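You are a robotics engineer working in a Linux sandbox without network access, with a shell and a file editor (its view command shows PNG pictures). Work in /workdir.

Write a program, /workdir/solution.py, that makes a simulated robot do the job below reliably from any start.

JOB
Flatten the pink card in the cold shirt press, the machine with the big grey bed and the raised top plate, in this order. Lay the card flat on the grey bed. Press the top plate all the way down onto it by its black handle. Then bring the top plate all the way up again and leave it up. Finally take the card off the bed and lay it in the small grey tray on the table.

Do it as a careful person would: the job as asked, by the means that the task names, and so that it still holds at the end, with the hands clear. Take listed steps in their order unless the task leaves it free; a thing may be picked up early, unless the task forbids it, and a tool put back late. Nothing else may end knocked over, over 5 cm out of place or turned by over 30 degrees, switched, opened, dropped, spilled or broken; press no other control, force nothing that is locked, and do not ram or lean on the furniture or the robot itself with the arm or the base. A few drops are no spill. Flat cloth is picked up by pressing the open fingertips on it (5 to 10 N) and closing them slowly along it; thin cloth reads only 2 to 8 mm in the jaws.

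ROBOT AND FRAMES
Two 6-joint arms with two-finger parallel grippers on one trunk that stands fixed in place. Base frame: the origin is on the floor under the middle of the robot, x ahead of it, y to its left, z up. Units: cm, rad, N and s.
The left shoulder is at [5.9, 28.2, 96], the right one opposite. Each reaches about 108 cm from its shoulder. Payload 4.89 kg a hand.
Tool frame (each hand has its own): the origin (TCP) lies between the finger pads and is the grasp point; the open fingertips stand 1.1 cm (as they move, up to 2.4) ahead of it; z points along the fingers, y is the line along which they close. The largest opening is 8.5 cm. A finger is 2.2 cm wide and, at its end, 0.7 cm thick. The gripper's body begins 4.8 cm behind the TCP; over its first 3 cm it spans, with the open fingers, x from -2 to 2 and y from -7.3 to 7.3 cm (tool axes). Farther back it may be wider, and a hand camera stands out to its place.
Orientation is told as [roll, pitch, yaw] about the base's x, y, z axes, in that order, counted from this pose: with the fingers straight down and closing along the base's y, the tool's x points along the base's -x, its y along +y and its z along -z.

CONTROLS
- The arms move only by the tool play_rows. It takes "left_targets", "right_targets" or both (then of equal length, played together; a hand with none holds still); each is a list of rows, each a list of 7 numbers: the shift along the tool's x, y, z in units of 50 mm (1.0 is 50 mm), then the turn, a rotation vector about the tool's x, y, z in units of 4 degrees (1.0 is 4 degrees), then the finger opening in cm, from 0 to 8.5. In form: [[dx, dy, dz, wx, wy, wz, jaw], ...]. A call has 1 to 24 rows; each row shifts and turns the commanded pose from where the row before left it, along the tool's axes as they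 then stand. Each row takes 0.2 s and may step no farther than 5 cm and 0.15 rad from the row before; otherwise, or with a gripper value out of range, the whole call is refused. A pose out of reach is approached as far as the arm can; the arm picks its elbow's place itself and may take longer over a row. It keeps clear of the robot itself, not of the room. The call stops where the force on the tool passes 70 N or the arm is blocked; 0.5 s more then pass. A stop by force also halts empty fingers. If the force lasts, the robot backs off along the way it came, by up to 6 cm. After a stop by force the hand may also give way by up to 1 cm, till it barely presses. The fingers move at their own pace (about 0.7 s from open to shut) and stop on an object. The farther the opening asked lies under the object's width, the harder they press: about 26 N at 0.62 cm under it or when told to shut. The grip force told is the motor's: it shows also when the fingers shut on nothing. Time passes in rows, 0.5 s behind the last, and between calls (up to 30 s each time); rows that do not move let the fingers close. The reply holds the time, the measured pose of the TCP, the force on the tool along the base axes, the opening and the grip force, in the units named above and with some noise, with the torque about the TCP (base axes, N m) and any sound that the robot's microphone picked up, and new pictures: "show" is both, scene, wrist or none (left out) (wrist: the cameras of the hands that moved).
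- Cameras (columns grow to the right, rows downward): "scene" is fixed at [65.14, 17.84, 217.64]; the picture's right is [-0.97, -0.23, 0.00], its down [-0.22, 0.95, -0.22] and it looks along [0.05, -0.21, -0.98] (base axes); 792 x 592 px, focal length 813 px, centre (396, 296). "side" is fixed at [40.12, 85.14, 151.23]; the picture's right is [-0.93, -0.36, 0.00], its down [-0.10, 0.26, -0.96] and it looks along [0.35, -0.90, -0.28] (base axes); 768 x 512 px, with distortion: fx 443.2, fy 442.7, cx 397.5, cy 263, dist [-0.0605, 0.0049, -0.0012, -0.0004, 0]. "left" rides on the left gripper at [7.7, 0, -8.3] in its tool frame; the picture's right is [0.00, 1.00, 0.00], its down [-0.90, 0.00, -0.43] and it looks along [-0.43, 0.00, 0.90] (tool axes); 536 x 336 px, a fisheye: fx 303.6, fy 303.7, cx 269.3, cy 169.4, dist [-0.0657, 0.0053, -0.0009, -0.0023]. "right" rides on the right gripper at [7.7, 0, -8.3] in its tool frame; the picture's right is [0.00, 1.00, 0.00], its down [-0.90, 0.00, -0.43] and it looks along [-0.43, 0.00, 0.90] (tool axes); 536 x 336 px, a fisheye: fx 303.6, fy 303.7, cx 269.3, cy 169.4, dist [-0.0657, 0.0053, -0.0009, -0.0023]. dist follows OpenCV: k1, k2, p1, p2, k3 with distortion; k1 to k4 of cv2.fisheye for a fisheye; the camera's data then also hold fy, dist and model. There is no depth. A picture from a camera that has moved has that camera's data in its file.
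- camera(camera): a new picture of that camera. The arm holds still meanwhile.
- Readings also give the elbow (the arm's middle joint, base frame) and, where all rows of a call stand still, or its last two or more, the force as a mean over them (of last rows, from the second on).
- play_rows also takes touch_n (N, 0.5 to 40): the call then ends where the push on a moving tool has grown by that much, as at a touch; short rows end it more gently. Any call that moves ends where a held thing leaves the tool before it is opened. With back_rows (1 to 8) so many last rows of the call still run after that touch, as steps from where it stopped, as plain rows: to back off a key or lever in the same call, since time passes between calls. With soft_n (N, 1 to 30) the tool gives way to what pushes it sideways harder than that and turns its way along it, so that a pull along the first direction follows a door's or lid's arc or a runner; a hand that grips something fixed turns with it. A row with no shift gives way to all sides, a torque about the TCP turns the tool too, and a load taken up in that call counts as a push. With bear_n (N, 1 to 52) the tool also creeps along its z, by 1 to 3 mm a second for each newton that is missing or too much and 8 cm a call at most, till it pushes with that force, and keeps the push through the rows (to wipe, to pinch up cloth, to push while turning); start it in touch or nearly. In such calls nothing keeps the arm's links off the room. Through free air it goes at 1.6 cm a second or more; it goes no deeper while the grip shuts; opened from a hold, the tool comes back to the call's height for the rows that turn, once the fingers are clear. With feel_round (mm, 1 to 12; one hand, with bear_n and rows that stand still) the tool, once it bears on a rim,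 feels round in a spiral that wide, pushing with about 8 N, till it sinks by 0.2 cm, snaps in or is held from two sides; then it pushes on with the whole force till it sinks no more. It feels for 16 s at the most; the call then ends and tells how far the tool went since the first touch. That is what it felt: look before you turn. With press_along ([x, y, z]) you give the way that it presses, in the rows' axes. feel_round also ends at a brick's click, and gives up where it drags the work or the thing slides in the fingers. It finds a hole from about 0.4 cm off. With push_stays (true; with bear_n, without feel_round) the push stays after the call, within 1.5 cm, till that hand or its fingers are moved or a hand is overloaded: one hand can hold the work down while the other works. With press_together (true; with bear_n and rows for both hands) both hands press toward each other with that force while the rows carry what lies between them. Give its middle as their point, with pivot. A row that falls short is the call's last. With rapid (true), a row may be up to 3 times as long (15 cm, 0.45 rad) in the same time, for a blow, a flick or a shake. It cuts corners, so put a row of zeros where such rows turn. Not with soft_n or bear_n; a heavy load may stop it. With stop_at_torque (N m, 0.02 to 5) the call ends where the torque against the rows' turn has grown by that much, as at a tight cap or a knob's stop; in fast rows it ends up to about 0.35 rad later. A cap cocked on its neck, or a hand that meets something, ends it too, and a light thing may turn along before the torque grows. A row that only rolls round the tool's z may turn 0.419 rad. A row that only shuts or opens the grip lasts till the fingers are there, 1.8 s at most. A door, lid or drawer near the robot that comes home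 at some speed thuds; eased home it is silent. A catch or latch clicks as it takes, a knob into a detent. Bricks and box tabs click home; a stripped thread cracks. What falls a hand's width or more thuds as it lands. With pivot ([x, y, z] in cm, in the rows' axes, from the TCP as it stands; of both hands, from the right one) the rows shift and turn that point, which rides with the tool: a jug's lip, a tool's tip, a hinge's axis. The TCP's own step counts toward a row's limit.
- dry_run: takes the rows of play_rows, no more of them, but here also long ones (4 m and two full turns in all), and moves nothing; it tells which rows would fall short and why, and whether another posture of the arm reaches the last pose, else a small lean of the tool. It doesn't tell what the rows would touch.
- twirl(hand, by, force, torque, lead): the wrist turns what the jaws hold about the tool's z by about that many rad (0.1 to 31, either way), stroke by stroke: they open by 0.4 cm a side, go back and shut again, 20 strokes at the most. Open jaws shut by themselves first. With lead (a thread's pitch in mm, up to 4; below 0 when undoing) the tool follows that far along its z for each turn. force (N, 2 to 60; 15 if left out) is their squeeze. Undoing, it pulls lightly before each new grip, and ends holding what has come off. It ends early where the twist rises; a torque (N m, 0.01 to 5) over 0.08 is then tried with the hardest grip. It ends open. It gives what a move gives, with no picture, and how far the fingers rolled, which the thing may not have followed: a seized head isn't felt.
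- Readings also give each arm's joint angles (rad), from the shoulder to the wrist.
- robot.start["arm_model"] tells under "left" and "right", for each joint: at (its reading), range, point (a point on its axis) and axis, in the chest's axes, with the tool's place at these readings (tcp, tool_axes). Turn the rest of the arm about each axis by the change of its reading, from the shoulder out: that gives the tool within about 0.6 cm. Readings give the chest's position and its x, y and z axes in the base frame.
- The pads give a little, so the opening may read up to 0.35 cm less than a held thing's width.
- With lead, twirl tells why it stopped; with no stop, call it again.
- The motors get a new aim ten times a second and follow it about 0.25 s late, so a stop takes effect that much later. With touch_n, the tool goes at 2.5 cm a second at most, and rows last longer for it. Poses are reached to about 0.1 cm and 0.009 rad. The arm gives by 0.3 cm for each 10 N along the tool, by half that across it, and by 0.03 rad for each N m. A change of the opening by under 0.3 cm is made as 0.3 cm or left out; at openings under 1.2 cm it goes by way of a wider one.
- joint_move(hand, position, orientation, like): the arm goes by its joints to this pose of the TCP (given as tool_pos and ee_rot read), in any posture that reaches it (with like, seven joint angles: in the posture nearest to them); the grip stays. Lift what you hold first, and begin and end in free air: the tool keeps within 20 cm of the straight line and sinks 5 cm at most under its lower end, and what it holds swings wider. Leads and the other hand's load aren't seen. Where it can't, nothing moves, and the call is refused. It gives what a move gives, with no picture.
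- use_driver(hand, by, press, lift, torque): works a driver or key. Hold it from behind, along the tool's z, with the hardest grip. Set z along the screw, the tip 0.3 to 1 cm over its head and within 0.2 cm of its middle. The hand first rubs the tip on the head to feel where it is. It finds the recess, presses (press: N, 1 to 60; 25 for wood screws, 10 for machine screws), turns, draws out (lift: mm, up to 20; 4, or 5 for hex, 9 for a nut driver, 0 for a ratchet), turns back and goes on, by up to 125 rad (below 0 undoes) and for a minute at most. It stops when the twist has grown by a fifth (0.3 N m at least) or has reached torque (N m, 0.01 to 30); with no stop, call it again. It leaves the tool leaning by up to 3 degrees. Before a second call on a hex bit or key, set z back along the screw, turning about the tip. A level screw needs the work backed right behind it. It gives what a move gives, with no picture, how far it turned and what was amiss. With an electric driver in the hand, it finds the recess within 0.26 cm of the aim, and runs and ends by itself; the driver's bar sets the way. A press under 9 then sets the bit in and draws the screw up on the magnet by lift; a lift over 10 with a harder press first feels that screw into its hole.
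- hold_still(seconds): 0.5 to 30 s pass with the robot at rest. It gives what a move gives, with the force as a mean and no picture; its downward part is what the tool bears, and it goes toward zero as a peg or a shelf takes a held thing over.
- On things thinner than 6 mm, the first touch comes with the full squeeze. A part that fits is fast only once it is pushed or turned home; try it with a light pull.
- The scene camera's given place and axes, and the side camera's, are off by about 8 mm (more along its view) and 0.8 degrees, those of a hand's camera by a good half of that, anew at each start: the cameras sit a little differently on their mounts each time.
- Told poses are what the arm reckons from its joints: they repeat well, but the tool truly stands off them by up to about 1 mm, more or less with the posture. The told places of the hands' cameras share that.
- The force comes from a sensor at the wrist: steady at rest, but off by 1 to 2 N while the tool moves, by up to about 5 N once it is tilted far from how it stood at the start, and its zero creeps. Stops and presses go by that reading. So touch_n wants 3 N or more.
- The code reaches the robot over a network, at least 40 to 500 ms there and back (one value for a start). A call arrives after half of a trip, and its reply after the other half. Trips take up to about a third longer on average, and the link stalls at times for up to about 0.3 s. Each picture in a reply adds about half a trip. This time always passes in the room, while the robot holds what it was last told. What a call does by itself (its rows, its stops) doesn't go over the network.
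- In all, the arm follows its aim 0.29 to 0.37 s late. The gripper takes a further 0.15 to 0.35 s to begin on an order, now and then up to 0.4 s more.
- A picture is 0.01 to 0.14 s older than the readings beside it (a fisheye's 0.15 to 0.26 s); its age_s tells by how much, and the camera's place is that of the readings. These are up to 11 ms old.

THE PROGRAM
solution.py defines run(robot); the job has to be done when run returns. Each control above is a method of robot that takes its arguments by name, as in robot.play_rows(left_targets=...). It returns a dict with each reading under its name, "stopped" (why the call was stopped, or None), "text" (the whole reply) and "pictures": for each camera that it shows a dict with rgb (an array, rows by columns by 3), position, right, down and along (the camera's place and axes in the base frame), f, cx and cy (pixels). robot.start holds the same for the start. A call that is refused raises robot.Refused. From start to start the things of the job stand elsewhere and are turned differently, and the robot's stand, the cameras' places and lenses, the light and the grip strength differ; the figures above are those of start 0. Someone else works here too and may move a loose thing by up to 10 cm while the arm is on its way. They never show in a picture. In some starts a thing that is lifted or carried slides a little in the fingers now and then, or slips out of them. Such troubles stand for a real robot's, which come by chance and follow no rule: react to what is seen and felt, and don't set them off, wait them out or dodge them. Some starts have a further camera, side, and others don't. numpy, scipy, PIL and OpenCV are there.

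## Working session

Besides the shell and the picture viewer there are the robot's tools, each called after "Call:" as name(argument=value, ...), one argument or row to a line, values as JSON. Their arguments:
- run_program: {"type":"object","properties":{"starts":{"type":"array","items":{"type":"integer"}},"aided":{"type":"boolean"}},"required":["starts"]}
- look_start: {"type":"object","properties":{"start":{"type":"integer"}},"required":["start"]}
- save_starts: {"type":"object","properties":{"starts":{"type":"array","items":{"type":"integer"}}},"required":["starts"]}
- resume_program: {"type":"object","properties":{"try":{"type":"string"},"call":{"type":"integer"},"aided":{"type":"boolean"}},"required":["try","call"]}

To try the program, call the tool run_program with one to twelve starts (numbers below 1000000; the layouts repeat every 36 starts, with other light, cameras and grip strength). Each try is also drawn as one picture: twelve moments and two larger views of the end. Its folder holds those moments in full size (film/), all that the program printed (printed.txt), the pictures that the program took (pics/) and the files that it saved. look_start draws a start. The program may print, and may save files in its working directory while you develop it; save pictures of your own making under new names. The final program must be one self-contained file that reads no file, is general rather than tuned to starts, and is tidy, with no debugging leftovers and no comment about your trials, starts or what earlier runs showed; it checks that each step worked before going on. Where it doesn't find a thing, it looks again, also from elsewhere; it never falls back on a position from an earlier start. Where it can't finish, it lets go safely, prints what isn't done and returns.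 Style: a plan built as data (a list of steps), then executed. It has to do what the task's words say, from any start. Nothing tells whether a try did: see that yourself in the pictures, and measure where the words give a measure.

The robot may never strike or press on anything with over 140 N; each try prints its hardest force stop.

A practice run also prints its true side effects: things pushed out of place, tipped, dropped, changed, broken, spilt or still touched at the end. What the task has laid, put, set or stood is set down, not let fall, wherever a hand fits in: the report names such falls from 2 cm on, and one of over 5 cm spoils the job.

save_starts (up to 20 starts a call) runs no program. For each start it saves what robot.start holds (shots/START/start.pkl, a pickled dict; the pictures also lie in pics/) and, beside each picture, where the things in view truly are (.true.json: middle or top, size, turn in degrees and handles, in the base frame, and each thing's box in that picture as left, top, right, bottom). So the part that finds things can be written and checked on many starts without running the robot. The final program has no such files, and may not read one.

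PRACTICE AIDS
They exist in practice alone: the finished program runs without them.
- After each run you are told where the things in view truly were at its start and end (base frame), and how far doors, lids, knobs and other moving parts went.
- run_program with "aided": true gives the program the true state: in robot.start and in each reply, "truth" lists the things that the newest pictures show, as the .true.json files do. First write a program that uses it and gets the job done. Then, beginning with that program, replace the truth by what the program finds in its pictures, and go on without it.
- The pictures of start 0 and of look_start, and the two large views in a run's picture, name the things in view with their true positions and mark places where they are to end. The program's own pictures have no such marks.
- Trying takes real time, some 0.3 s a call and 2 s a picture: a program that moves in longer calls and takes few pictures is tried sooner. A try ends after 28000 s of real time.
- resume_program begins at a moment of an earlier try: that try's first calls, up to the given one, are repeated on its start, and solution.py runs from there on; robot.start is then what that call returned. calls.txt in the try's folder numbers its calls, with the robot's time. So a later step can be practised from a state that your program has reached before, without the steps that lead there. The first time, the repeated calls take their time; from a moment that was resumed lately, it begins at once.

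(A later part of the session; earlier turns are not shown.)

Call:
run_program(
  starts=[36013,36014,36016,36017,36018,36019,36021,36022,36023,36028,36031,36035],
  aided=false,
)

```text
start 36013: the program ran to its end; ended at 354 s after 176 calls; force stops 0; side effects: none; picture: runs/023_start36013/film.png
truly, at the start (base frame, cm): tape log card middle [61.7, 3.7, 86.1], turned -49.0 degrees; shirt press bed top [87.0, -1.0, 95.0], turned -90.0 degrees; shirt press platen middle [95.1, -1.0, 117.4], turned to 55.0 degrees (shut 0.0, open 55.0); blank badge tray top [63.0, -20.0, 86.3], turned -90.0 degrees; blank badge tray middle [63.0, -20.0, 87.0], turned -90.0 degrees; old notes cassette middle [64.0, -37.0, 86.4], turned -85.0 degrees; badge press lever middle [92.5, -41.0, 126.8], turned to -0.0 degrees (shut 0.0, open 60.0)
truly, at the end (base frame, cm): tape log card middle [63.1, -19.9, 86.4], turned -91.0 degrees; shirt press bed top [87.0, -1.0, 95.0], turned -90.0 degrees; shirt press platen middle [95.1, -1.0, 117.4], turned to 55.0 degrees (shut 0.0, open 55.0); blank badge tray top [63.1, -20.0, 86.3], turned -90.0 degrees; old notes cassette middle [64.0, -37.0, 86.4], turned -85.0 degrees; blank badge tray middle [63.1, -20.0, 87.0], turned -90.0 degrees; scrap tape reel middle [66.0, -54.0, 86.5], turned 15.0 degrees
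truly, parts that move: shirt press platen turns from 0 (shut) to 55 (open) degrees: 55 at the start, 0.2 to 55 on the way, 55 at the end; badge press lever turns from 0 (shut) to 60 (open) degrees: -0 at the start, -0 to -0 on the way, -0 at the end; shirt press switch turns from 0 (shut) to 50 (open) degrees: -0 at the start, -0 to -0 on the way, -0 at the end; badge press ram slides from 0 (shut) to 52 (open) mm: 0 at the start, 0 to 0 on the way, 0 at the end
Done: the card was pressed and lies in the tray.

start 36014: the program ran to its end; ended at 365 s after 155 calls; force stops 0; side effects: none; picture: runs/023_start36014/film.png
truly, at the start (base frame, cm): tape log card middle [62.1, 9.1, 86.1], turned 47.0 degrees; shirt press bed top [87.0, 4.0, 95.0], turned -90.0 degrees; shirt press platen middle [95.1, 4.0, 117.4], turned to 55.0 degrees (shut 0.0, open 55.0); blank badge tray top [63.0, -15.0, 86.3], turned -90.0 degrees; old notes cassette middle [64.0, -32.0, 86.4], turned -85.0 degrees; blank badge tray middle [63.0, -15.0, 87.0], turned -90.0 degrees; badge press lever middle [92.5, -36.0, 126.8], turned to -0.0 degrees (shut 0.0, open 60.0); scrap tape reel middle [66.0, -49.0, 86.5], turned 15.0 degrees
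truly, at the end (base frame, cm): tape log card middle [63.0, -14.8, 86.4], turned 90.0 degrees; shirt press bed top [87.0, 4.0, 95.0], turned -90.0 degrees; shirt press platen middle [95.1, 4.0, 117.4], turned to 55.0 degrees (shut 0.0, open 55.0); blank badge tray top [63.0, -15.0, 86.3], turned -90.0 degrees; old notes cassette middle [64.0, -32.0, 86.4], turned -85.0 degrees; scrap tape reel middle [66.0, -49.0, 86.5], turned 15.0 degrees; blank badge tray middle [63.0, -15.0, 87.0], turned -90.0 degrees; bulk eraser switch middle [76.0, -59.0, 90.3], turned to -0.0 degrees (shut 0.0, open 50.0)
truly, parts that move: shirt press platen turns from 0 (shut) to 55 (open) degrees: 55 at the start, 0.2 to 55 on the way, 55 at the end; badge press lever turns from 0 (shut) to 60 (open) degrees: -0 at the start, -0 to -0 on the way, -0 at the end; bulk eraser switch turns from 0 (shut) to 50 (open) degrees: -0 at the start, -0 to -0 on the way, -0 at the end; shirt press switch turns from 0 (shut) to 50 (open) degrees: -0 at the start, -0 to -0 on the way, -0 at the end; badge press ram slides from 0 (shut) to 52 (open) mm: 0 at the start, 0 to 0 on the way, 0 at the end
Done: the card was pressed and lies in the tray.

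start 36016: the program ran to its end; ended at 344 s after 156 calls; force stops 0; side effects: none; picture: runs/023_start36016/film.png
truly, at the start (base frame, cm): tape log card middle [63.4, -0.5, 86.1], turned -68.0 degrees; shirt press bed top [87.0, -1.0, 95.0], turned -90.0 degrees; shirt press platen middle [95.1, -1.0, 117.4], turned to 55.0 degrees (shut 0.0, open 55.0); blank badge tray top [63.0, -20.0, 86.3], turned -90.0 degrees; blank badge tray middle [63.0, -20.0, 87.0], turned -90.0 degrees; old notes cassette middle [64.0, -37.0, 86.4], turned -85.0 degrees; badge press lever middle [92.5, -41.0, 126.8], turned to -0.0 degrees (shut 0.0, open 60.0)
truly, at the end (base frame, cm): tape log card middle [62.9, -20.0, 86.4], turned -89.0 degrees; shirt press bed top [87.0, -1.0, 95.0], turned -90.0 degrees; shirt press platen middle [95.1, -1.0, 117.4], turned to 55.0 degrees (shut 0.0, open 55.0); blank badge tray top [63.1, -20.0, 86.3], turned -90.0 degrees; old notes cassette middle [64.0, -37.0, 86.4], turned -85.0 degrees; blank badge tray middle [63.1, -20.0, 87.0], turned -90.0 degrees; scrap tape reel middle [66.0, -54.0, 86.5], turned 15.0 degrees
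truly, parts that move: shirt press platen turns from 0 (shut) to 55 (open) degrees: 55 at the start, 0.2 to 55 on the way, 55 at the end; badge press lever turns from 0 (shut) to 60 (open) degrees: -0 at the start, -0 to -0 on the way, -0 at the end; badge press ram slides from 0 (shut) to 52 (open) mm: 0 at the start, 0 to 0 on the way, 0 at the end; shirt press switch turns from 0 (shut) to 50 (open) degrees: -0 at the start, -0 to -0 on the way, -0 at the end
Done: the card was pressed and lies in the tray.

start 36017: the program ran to its end; ended at 377 s after 156 calls; force stops 0; side effects: none; picture: runs/023_start36017/film.png
truly, at the start (base frame, cm): tape log card middle [62.4, 2.6, 86.1], turned -153.0 degrees; shirt press bed top [87.0, -1.0, 95.0], turned -90.0 degrees; shirt press platen middle [95.1, -1.0, 117.4], turned to 55.0 degrees (shut 0.0, open 55.0); blank badge tray top [63.0, -20.0, 86.3], turned -90.0 degrees; blank badge tray middle [63.0, -20.0, 87.0], turned -90.0 degrees; old notes cassette middle [64.0, -37.0, 86.4], turned -85.0 degrees; badge press lever middle [92.5, -41.0, 126.8], turned to -0.0 degrees (shut 0.0, open 60.0)
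truly, at the end (base frame, cm): tape log card middle [62.9, -19.8, 86.4], turned -89.0 degrees; shirt press bed top [87.0, -1.0, 95.0], turned -90.0 degrees; shirt press platen middle [95.1, -1.0, 117.4], turned to 55.0 degrees (shut 0.0, open 55.0); blank badge tray top [63.1, -20.0, 86.3], turned -90.0 degrees; old notes cassette middle [64.0, -37.0, 86.4], turned -85.0 degrees; blank badge tray middle [63.1, -20.0, 87.0], turned -90.0 degrees; scrap tape reel middle [66.0, -54.0, 86.5], turned 15.0 degrees
truly, parts that move: shirt press platen turns from 0 (shut) to 55 (open) degrees: 55 at the start, 0.2 to 55 on the way, 55 at the end; badge press lever turns from 0 (shut) to 60 (open) degrees: -0 at the start, -0 to -0 on the way, -0 at the end; badge press ram slides from 0 (shut) to 52 (open) mm: 0 at the start, 0 to 0 on the way, 0 at the end; shirt press switch turns from 0 (shut) to 50 (open) degrees: -0 at the start, -0 to -0 on the way, -0 at the end
Done: the card was pressed and lies in the tray.

start 36018: the program ran to its end; ended at 353 s after 156 calls; force stops 0; side effects: none; picture: runs/023_start36018/film.png
truly, at the start (base frame, cm): tape log card middle [59.3, -3.7, 86.1], turned 82.0 degrees; shirt press bed top [87.0, -1.0, 95.0], turned -90.0 degrees; shirt press platen middle [95.1, -1.0, 117.4], turned to 55.0 degrees (shut 0.0, open 55.0); blank badge tray top [63.0, -20.0, 86.3], turned -90.0 degrees; blank badge tray middle [63.0, -20.0, 87.0], turned -90.0 degrees; old notes cassette middle [64.0, -37.0, 86.4], turned -85.0 degrees; badge press lever middle [92.5, -41.0, 126.8], turned to -0.0 degrees (shut 0.0, open 60.0)
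truly, at the end (base frame, cm): tape log card middle [62.9, -19.9, 86.4], turned 89.0 degrees; shirt press bed top [87.0, -1.0, 95.0], turned -90.0 degrees; shirt press platen middle [95.1, -1.0, 117.4], turned to 55.0 degrees (shut 0.0, open 55.0); blank badge tray top [63.0, -20.0, 86.3], turned -90.0 degrees; old notes cassette middle [64.0, -37.0, 86.4], turned -85.0 degrees; blank badge tray middle [63.0, -20.0, 87.0], turned -90.0 degrees; scrap tape reel middle [66.0, -54.0, 86.5], turned 15.0 degrees
truly, parts that move: shirt press platen turns from 0 (shut) to 55 (open) degrees: 55 at the start, 0.2 to 55 on the way, 55 at the end; badge press lever turns from 0 (shut) to 60 (open) degrees: -0 at the start, -0 to -0 on the way, -0 at the end; shirt press switch turns from 0 (shut) to 50 (open) degrees: -0 at the start, -0 to -0 on the way, -0 at the end; badge press ram slides from 0 (shut) to 52 (open) mm: 0 at the start, 0 to 0 on the way, 0 at the end
Done: the card was pressed and lies in the tray.

start 36019: the program ran to its end; ended at 549 s after 223 calls; force stops 0; side effects: none; picture: runs/023_start36019/film.png
truly, at the start (base frame, cm): tape log card middle [68.3, 11.8, 86.1], turned 57.0 degrees; shirt press bed top [92.0, 9.0, 95.0], turned -90.0 degrees; shirt press platen middle [100.1, 9.0, 117.4], turned to 55.0 degrees (shut 0.0, open 55.0); blank badge tray top [68.0, -10.0, 86.3], turned -90.0 degrees; old notes cassette middle [69.0, -27.0, 86.4], turned -85.0 degrees; blank badge tray middle [68.0, -10.0, 87.0], turned -90.0 degrees; scrap tape reel middle [71.0, -44.0, 86.5], turned 15.0 degrees
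truly, at the end (base frame, cm): tape log card middle [68.1, -9.8, 86.4], turned 90.0 degrees; shirt press bed top [92.0, 9.0, 95.0], turned -90.0 degrees; shirt press platen middle [100.1, 9.0, 117.4], turned to 55.0 degrees (shut 0.0, open 55.0); blank badge tray top [68.0, -10.0, 86.3], turned -90.0 degrees; old notes cassette middle [69.0, -27.0, 86.4], turned -85.0 degrees; scrap tape reel middle [71.0, -44.0, 86.5], turned 15.0 degrees; blank badge tray middle [68.0, -10.0, 87.0], turned -90.0 degrees
truly, parts that move: shirt press platen turns from 0 (shut) to 55 (open) degrees: 55 at the start, 0.2 to 55 on the way, 55 at the end; badge press ram slides from 0 (shut) to 52 (open) mm: 0 at the start, 0 to 0 on the way, 0 at the end; shirt press switch turns from 0 (shut) to 50 (open) degrees: -0 at the start, -0 to -0 on the way, -0 at the end; badge press lever turns from 0 (shut) to 60 (open) degrees: -0 at the start, -0 to -0 on the way, -0 at the end
Setback in lay_on_bed: stopped in row 5 (right hand): the held thing left the tool; the commanded pose is now the measured one
Setback in check_on_bed: the card does not lie flat on the bed
Done: the card was pressed and lies in the tray.

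start 36021: the program ran to its end; ended at 380 s after 156 calls; force stops 0; side effects: none; picture: runs/023_start36021/film.png
truly, at the start (base frame, cm): tape log card middle [62.8, 0.7, 86.1], turned -134.0 degrees; shirt press bed top [87.0, -1.0, 95.0], turned -90.0 degrees; shirt press platen middle [95.1, -1.0, 117.4], turned to 55.0 degrees (shut 0.0, open 55.0); blank badge tray top [63.0, -20.0, 86.3], turned -90.0 degrees; blank badge tray middle [63.0, -20.0, 87.0], turned -90.0 degrees; old notes cassette middle [64.0, -37.0, 86.4], turned -85.0 degrees; badge press lever middle [92.5, -41.0, 126.8], turned to -0.0 degrees (shut 0.0, open 60.0)
truly, at the end (base frame, cm): tape log card middle [63.2, -19.9, 86.4], turned -89.0 degrees; shirt press bed top [87.0, -1.0, 95.0], turned -90.0 degrees; shirt press platen middle [95.1, -1.0, 117.4], turned to 55.0 degrees (shut 0.0, open 55.0); blank badge tray top [63.0, -20.0, 86.3], turned -90.0 degrees; old notes cassette middle [64.0, -37.0, 86.4], turned -85.0 degrees; blank badge tray middle [63.0, -20.0, 87.0], turned -90.0 degrees; scrap tape reel middle [66.0, -54.0, 86.5], turned 15.0 degrees
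truly, parts that move: shirt press platen turns from 0 (shut) to 55 (open) degrees: 55 at the start, 0.2 to 55 on the way, 55 at the end; badge press lever turns from 0 (shut) to 60 (open) degrees: -0 at the start, -0 to -0 on the way, -0 at the end; badge press ram slides from 0 (shut) to 52 (open) mm: 0 at the start, 0 to 0 on the way, 0 at the end; shirt press switch turns from 0 (shut) to 50 (open) degrees: -0 at the start, -0 to -0 on the way, -0 at the end
Done: the card was pressed and lies in the tray.

start 36022: the program ran to its end; ended at 361 s after 175 calls; force stops 0; side effects: none; picture: runs/023_start36022/film.png
truly, at the start (base frame, cm): tape log card middle [63.9, 11.6, 86.1], turned -90.0 degrees; shirt press bed top [87.0, 9.0, 95.0], turned -90.0 degrees; shirt press platen middle [95.1, 9.0, 117.4], turned to 55.0 degrees (shut 0.0, open 55.0); blank badge tray top [63.0, -10.0, 86.3], turned -90.0 degrees; old notes cassette middle [64.0, -27.0, 86.4], turned -85.0 degrees; badge press lever middle [92.5, -31.0, 126.8], turned to -0.0 degrees (shut 0.0, open 60.0); scrap tape reel middle [66.0, -44.0, 86.5], turned 15.0 degrees; blank badge tray middle [63.0, -10.0, 87.0], turned -90.0 degrees
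truly, at the end (base frame, cm): tape log card middle [63.0, -9.9, 86.4], turned -91.0 degrees; shirt press bed top [87.0, 9.0, 95.0], turned -90.0 degrees; shirt press platen middle [95.1, 9.0, 117.4], turned to 55.0 degrees (shut 0.0, open 55.0); blank badge tray top [63.1, -10.0, 86.3], turned -90.0 degrees; old notes cassette middle [64.0, -27.0, 86.4], turned -85.0 degrees; scrap tape reel middle [66.0, -44.0, 86.5], turned 15.0 degrees; blank badge tray middle [63.1, -10.0, 87.0], turned -90.0 degrees; bulk eraser switch middle [76.0, -54.0, 90.3], turned to -0.0 degrees (shut 0.0, open 50.0); sticky tape reel middle [66.2, -64.0, 86.5], turned 25.0 degrees
truly, parts that move: shirt press platen turns from 0 (shut) to 55 (open) degrees: 55 at the start, 0.2 to 55 on the way, 55 at the end; badge press lever turns from 0 (shut) to 60 (open) degrees: -0 at the start, -0 to -0 on the way, -0 at the end; bulk eraser switch turns from 0 (shut) to 50 (open) degrees: -0 at the start, -0 to -0 on the way, -0 at the end; shirt press switch turns from 0 (shut) to 50 (open) degrees: -0 at the start, -0 to -0 on the way, -0 at the end; badge press ram slides from 0 (shut) to 52 (open) mm: 0 at the start, 0 to 0 on the way, 0 at the end
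Done: the card was pressed and lies in the tray.

start 36023: the program ran to its end; ended at 319 s after 155 calls; force stops 0; side effects: none; picture: runs/023_start36023/film.png
truly, at the start (base frame, cm): tape log card middle [62.4, 12.9, 86.1], turned 152.0 degrees; shirt press bed top [87.0, 9.0, 95.0], turned -90.0 degrees; shirt press platen middle [95.1, 9.0, 117.4], turned to 55.0 degrees (shut 0.0, open 55.0); blank badge tray top [63.0, -10.0, 86.3], turned -90.0 degrees; old notes cassette middle [64.0, -27.0, 86.4], turned -85.0 degrees; badge press lever middle [92.5, -31.0, 126.8], turned to -0.0 degrees (shut 0.0, open 60.0); scrap tape reel middle [66.0, -44.0, 86.5], turned 15.0 degrees; blank badge tray middle [63.0, -10.0, 87.0], turned -90.0 degrees
truly, at the end (base frame, cm): tape log card middle [62.8, -9.7, 86.4], turned 91.0 degrees; shirt press bed top [87.0, 9.0, 95.0], turned -90.0 degrees; shirt press platen middle [95.1, 9.0, 117.4], turned to 55.0 degrees (shut 0.0, open 55.0); blank badge tray top [63.1, -10.0, 86.3], turned -90.0 degrees; old notes cassette middle [64.0, -27.0, 86.4], turned -85.0 degrees; scrap tape reel middle [66.0, -44.0, 86.5], turned 15.0 degrees; blank badge tray middle [63.1, -10.0, 87.0], turned -90.0 degrees; bulk eraser switch middle [76.0, -54.0, 90.3], turned to -0.0 degrees (shut 0.0, open 50.0); sticky tape reel middle [66.2, -64.0, 86.5], turned 25.0 degrees
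truly, parts that move: shirt press platen turns from 0 (shut) to 55 (open) degrees: 55 at the start, 0.2 to 55 on the way, 55 at the end; badge press lever turns from 0 (shut) to 60 (open) degrees: -0 at the start, -0 to -0 on the way, -0 at the end; bulk eraser switch turns from 0 (shut) to 50 (open) degrees: -0 at the start, -0 to -0 on the way, -0 at the end; shirt press switch turns from 0 (shut) to 50 (open) degrees: -0 at the start, -0 to -0 on the way, -0 at the end; badge press ram slides from 0 (shut) to 52 (open) mm: 0 at the start, 0 to 0 on the way, 0 at the end
Done: the card was pressed and lies in the tray.

start 36028: the program ran to its end; ended at 333 s after 155 calls; force stops 0; side effects: none; picture: runs/023_start36028/film.png
truly, at the start (base frame, cm): tape log card middle [63.6, 10.4, 86.1], turned -111.0 degrees; shirt press bed top [87.0, 4.0, 95.0], turned -90.0 degrees; shirt press platen middle [95.1, 4.0, 117.4], turned to 55.0 degrees (shut 0.0, open 55.0); blank badge tray top [63.0, -15.0, 86.3], turned -90.0 degrees; old notes cassette middle [64.0, -32.0, 86.4], turned -85.0 degrees; blank badge tray middle [63.0, -15.0, 87.0], turned -90.0 degrees; badge press lever middle [92.5, -36.0, 126.8], turned to -0.0 degrees (shut 0.0, open 60.0); scrap tape reel middle [66.0, -49.0, 86.5], turned 15.0 degrees
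truly, at the end (base frame, cm): tape log card middle [63.0, -14.9, 86.4], turned -91.0 degrees; shirt press bed top [87.0, 4.0, 95.0], turned -90.0 degrees; shirt press platen middle [95.1, 4.0, 117.4], turned to 55.0 degrees (shut 0.0, open 55.0); blank badge tray top [63.0, -15.0, 86.3], turned -90.0 degrees; old notes cassette middle [64.0, -32.0, 86.4], turned -85.0 degrees; scrap tape reel middle [66.0, -49.0, 86.5], turned 15.0 degrees; blank badge tray middle [63.0, -15.0, 87.0], turned -90.0 degrees; bulk eraser switch middle [76.0, -59.0, 90.3], turned to -0.0 degrees (shut 0.0, open 50.0)
truly, parts that move: shirt press platen turns from 0 (shut) to 55 (open) degrees: 55 at the start, 0.2 to 55 on the way, 55 at the end; badge press lever turns from 0 (shut) to 60 (open) degrees: -0 at the start, -0 to -0 on the way, -0 at the end; bulk eraser switch turns from 0 (shut) to 50 (open) degrees: -0 at the start, -0 to -0 on the way, -0 at the end; badge press ram slides from 0 (shut) to 52 (open) mm: 0 at the start, 0 to 0 on the way, 0 at the end; shirt press switch turns from 0 (shut) to 50 (open) degrees: -0 at the start, -0 to -0 on the way, -0 at the end
Done: the card was pressed and lies in the tray.

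start 36031: the program ran to its end; ended at 335 s after 155 calls; force stops 0; side effects: none; picture: runs/023_start36031/film.png
truly, at the start (base frame, cm): tape log card middle [63.6, 0.6, 86.1], turned 0.0 degrees; shirt press bed top [87.0, 4.0, 95.0], turned -90.0 degrees; shirt press platen middle [95.1, 4.0, 117.4], turned to 55.0 degrees (shut 0.0, open 55.0); blank badge tray top [63.0, -15.0, 86.3], turned -90.0 degrees; old notes cassette middle [64.0, -32.0, 86.4], turned -85.0 degrees; blank badge tray middle [63.0, -15.0, 87.0], turned -90.0 degrees; badge press lever middle [92.5, -36.0, 126.8], turned to -0.0 degrees (shut 0.0, open 60.0); scrap tape reel middle [66.0, -49.0, 86.5], turned 15.0 degrees
truly, at the end (base frame, cm): tape log card middle [63.3, -14.8, 86.4], turned 90.0 degrees; shirt press bed top [87.0, 4.0, 95.0], turned -90.0 degrees; shirt press platen middle [95.1, 4.0, 117.4], turned to 55.0 degrees (shut 0.0, open 55.0); blank badge tray top [63.1, -15.0, 86.3], turned -90.0 degrees; old notes cassette middle [64.0, -32.0, 86.4], turned -85.0 degrees; scrap tape reel middle [66.0, -49.0, 86.5], turned 15.0 degrees; blank badge tray middle [63.1, -15.0, 87.0], turned -90.0 degrees
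truly, parts that move: shirt press platen turns from 0 (shut) to 55 (open) degrees: 55 at the start, 0.2 to 55 on the way, 55 at the end; badge press lever turns from 0 (shut) to 60 (open) degrees: -0 at the start, -0 to -0 on the way, -0 at the end; bulk eraser switch turns from 0 (shut) to 50 (open) degrees: -0 at the start, -0 to -0 on the way, -0 at the end; badge press ram slides from 0 (shut) to 52 (open) mm: 0 at the start, 0 to 0 on the way, 0 at the end; shirt press switch turns from 0 (shut) to 50 (open) degrees: -0 at the start, -0 to -0 on the way, -0 at the end
Done: the card was pressed and lies in the tray.

start 36035: the program ran to its end; ended at 301 s after 144 calls; force stops 0; side effects: none; picture: runs/023_start36035/film.png
truly, at the start (base frame, cm): tape log card middle [61.1, 12.1, 86.1], turned 123.0 degrees; shirt press bed top [87.0, 9.0, 95.0], turned -90.0 degrees; shirt press platen middle [95.1, 9.0, 117.4], turned to 55.0 degrees (shut 0.0, open 55.0); blank badge tray top [63.0, -10.0, 86.3], turned -90.0 degrees; old notes cassette middle [64.0, -27.0, 86.4], turned -85.0 degrees; badge press lever middle [92.5, -31.0, 126.8], turned to -0.0 degrees (shut 0.0, open 60.0); scrap tape reel middle [66.0, -44.0, 86.5], turned 15.0 degrees; blank badge tray middle [63.0, -10.0, 87.0], turned -90.0 degrees
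truly, at the end (base frame, cm): tape log card middle [63.1, -9.8, 86.4], turned 90.0 degrees; shirt press bed top [87.0, 9.0, 95.0], turned -90.0 degrees; shirt press platen middle [95.1, 9.0, 117.4], turned to 55.0 degrees (shut 0.0, open 55.0); blank badge tray top [63.1, -10.0, 86.3], turned -90.0 degrees; old notes cassette middle [64.0, -27.0, 86.4], turned -85.0 degrees; scrap tape reel middle [66.0, -44.0, 86.5], turned 15.0 degrees; blank badge tray middle [63.1, -10.0, 87.0], turned -90.0 degrees; bulk eraser switch middle [76.0, -54.0, 90.3], turned to -0.0 degrees (shut 0.0, open 50.0); sticky tape reel middle [66.2, -64.0, 86.5], turned 25.0 degrees
truly, parts that move: shirt press platen turns from 0 (shut) to 55 (open) degrees: 55 at the start, 0.2 to 55 on the way, 55 at the end; badge press lever turns from 0 (shut) to 60 (open) degrees: -0 at the start, -0 to -0 on the way, -0 at the end; bulk eraser switch turns from 0 (shut) to 50 (open) degrees: -0 at the start, -0 to -0 on the way, -0 at the end; badge press ram slides from 0 (shut) to 52 (open) mm: 0 at the start, 0 to 0 on the way, 0 at the end; shirt press switch turns from 0 (shut) to 50 (open) degrees: -0 at the start, -0 to -0 on the way, -0 at the end
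Done: the card was pressed and lies in the tray.
```

View /workdir/runs/023_start36019/film.png

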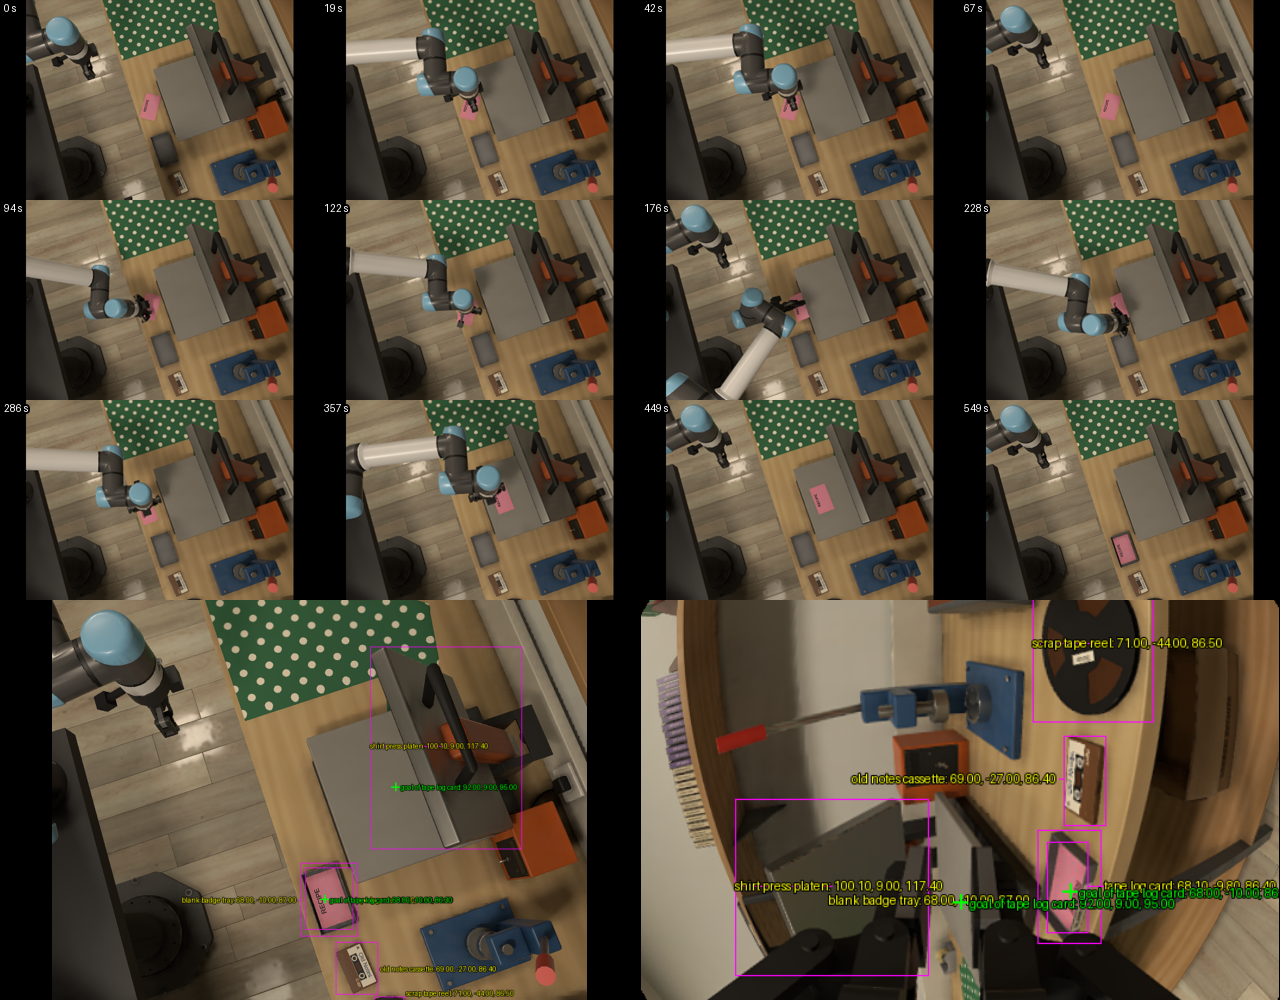

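```bash
cd /workdir/runs/023_start36019; ls . pics film; cut -c1-220 calls.txt | sed -n 40,150p
```

```text
.:
calls.txt
film
film.png
pics
printed.txt
solution.py

film:
00_0s.png
01_19s.png
02_42s.png
03_67s.png
04_94s.png
05_122s.png
06_176s.png
07_228s.png
08_286s.png
09_357s.png
10_449s.png
11_549s.png

pics:
000_left.json
000_left.png
000_right.json
000_right.png
000_scene.json
000_scene.png
000_side.json
000_side.png
004_scene.json
004_scene.png
007_left.json
007_left.png
011_left.json
011_left.png
015_left.json
015_left.png
019_left.json
019_left.png
023_left.json
023_left.png
027_left.json
027_left.png
031_left.json
031_left.png
035_left.json
035_left.png
039_left.json
039_left.png
043_left.json
043_left.png
049_left.json
049_left.png
055_left.json
055_left.png
060_left.json
060_left.png
069_left.json
069_left.png
075_left.json
075_left.png
086_left.json
086_left.png
091_left.json
091_left.png
107_left.json
107_left.png
110_left.json
110_left.png
115_left.json
115_left.png
121_left.json
121_left.png
125_left.json
125_left.png
137_left.json
137_left.png
140_left.json
140_left.png
145_left.json
145_left.png
153_left.json
153_left.png
157_left.json
157_left.png
165_left.json
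165_left.png
170_left.json
170_left.png
186_left.json
186_left.png
217_left.json
217_left.png
222_left.json
222_left.png
225_left.json
225_left.png
228_left.json
228_left.png
232_left.json
232_left.png
240_left.json
240_left.png
244_left.json
244_left.png
255_left.json
255_left.png
264_left.json
264_left.png
40 84.0 s hold_still
41 84.3 s camera
42 88.6 s play_rows
43 93.6 s play_rows
44 94.9 s hold_still
45 95.2 s camera
46 97.8 s play_rows
47 99.5 s play_rows
48 101.7 s play_rows
49 103.1 s play_rows
50 108.0 s play_rows
51 109.3 s hold_still
52 109.6 s camera
53 115.5 s play_rows
54 120.5 s play_rows
55 121.8 s hold_still
56 122.2 s camera
57 125.6 s play_rows
58 127.2 s play_rows
59 133.1 s play_rows
60 135.3 s play_rows
61 137.1 s play_rows
62 143.0 s play_rows
63 145.8 s play_rows
64 147.1 s hold_still
65 147.4 s camera
66 150.1 s play_rows
67 155.9 s play_rows
68 157.2 s hold_still
69 157.6 s camera
70 160.6 s play_rows
71 162.5 s play_rows
72 166.5 s play_rows
73 167.9 s play_rows
74 170.9 s play_rows
75 172.8 s play_rows
76 174.2 s play_rows
77 175.8 s play_rows
78 181.7 s play_rows
79 183.1 s play_rows
80 187.3 s play_rows
81 188.6 s hold_still
82 189.0 s camera
83 191.4 s play_rows
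84 192.8 s hold_still
85 193.1 s camera
86 199.2 s play_rows
87 200.8 s play_rows
88 202.1 s hold_still
89 202.4 s camera
90 207.1 s play_rows
91 208.3 s play_rows
92 212.7 s play_rows
93 214.0 s hold_still
94 214.4 s camera
95 220.4 s play_rows
96 222.1 s play_rows
97 223.4 s hold_still
98 223.7 s camera
99 227.7 s play_rows
100 233.6 s play_rows
101 235.6 s play_rows
102 241.4 s play_rows
103 247.2 s play_rows
104 251.5 s play_rows
105 256.5 s play_rows
106 257.8 s hold_still
107 258.2 s camera
108 260.2 s play_rows
109 261.5 s hold_still
110 261.9 s camera
111 266.1 s play_rows
112 271.1 s play_rows
113 272.5 s hold_still
114 272.8 s camera
115 275.3 s play_rows
116 276.9 s play_rows
117 279.6 s play_rows
118 281.0 s play_rows
119 285.8 s play_rows
120 287.2 s hold_still
121 287.5 s camera
122 289.1 s play_rows
123 294.2 s play_rows
124 295.5 s hold_still
125 295.8 s camera
126 299.3 s play_rows
127 300.9 s play_rows
128 305.3 s play_rows
129 307.1 s play_rows
130 309.6 s play_rows
131 310.9 s hold_still
132 311.2 s camera
133 313.9 s play_rows
134 319.8 s play_rows
135 321.1 s hold_still
136 321.4 s camera
137 324.5 s play_rows
138 326.3 s play_rows
139 330.3 s play_rows
140 331.8 s play_rows
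141 334.8 s play_rows
142 338.1 s play_rows
143 340.6 s play_rows
144 342.7 s play_rows
145 345.6 s play_rows
146 351.4 s play_rows
147 353.0 s play_rows
148 357.2 s play_rows
149 358.6 s hold_still
150 358.9 s camera
```

```bash
cd /workdir/runs/023_start36019; python3 -c "
from PIL import Image, ImageDraw
names=['086','091','107','110','115','121','125','137','140','145','153','157']
W,H=536,336
m=Image.new('RGB',(W*3,H*4))
for i,n in enumerate(names):
    im=Image.open(f'pics/{n}_left.png').convert('RGB'); ImageDraw.Draw(im).text((5,5),n,fill=(255,255,0))
    m.paste(im,((i%3)*W,(i//3)*H))
m.save('/workdir/dev/m3.png')
a=Image.open('film/06_176s.png').convert('RGB'); b=Image.open('film/07_228s.png').convert('RGB')
m=Image.new('RGB',(a.width*2,a.height)); m.paste(a,(0,0)); m.paste(b,(a.width,0)); m.save('/workdir/dev/m4.png')
"; cat printed.txt
```

```text
Setback in lay_on_bed: stopped in row 5 (right hand): the held thing left the tool; the commanded pose is now the measured one
Setback in check_on_bed: the card does not lie flat on the bed
Done: the card was pressed and lies in the tray.
```

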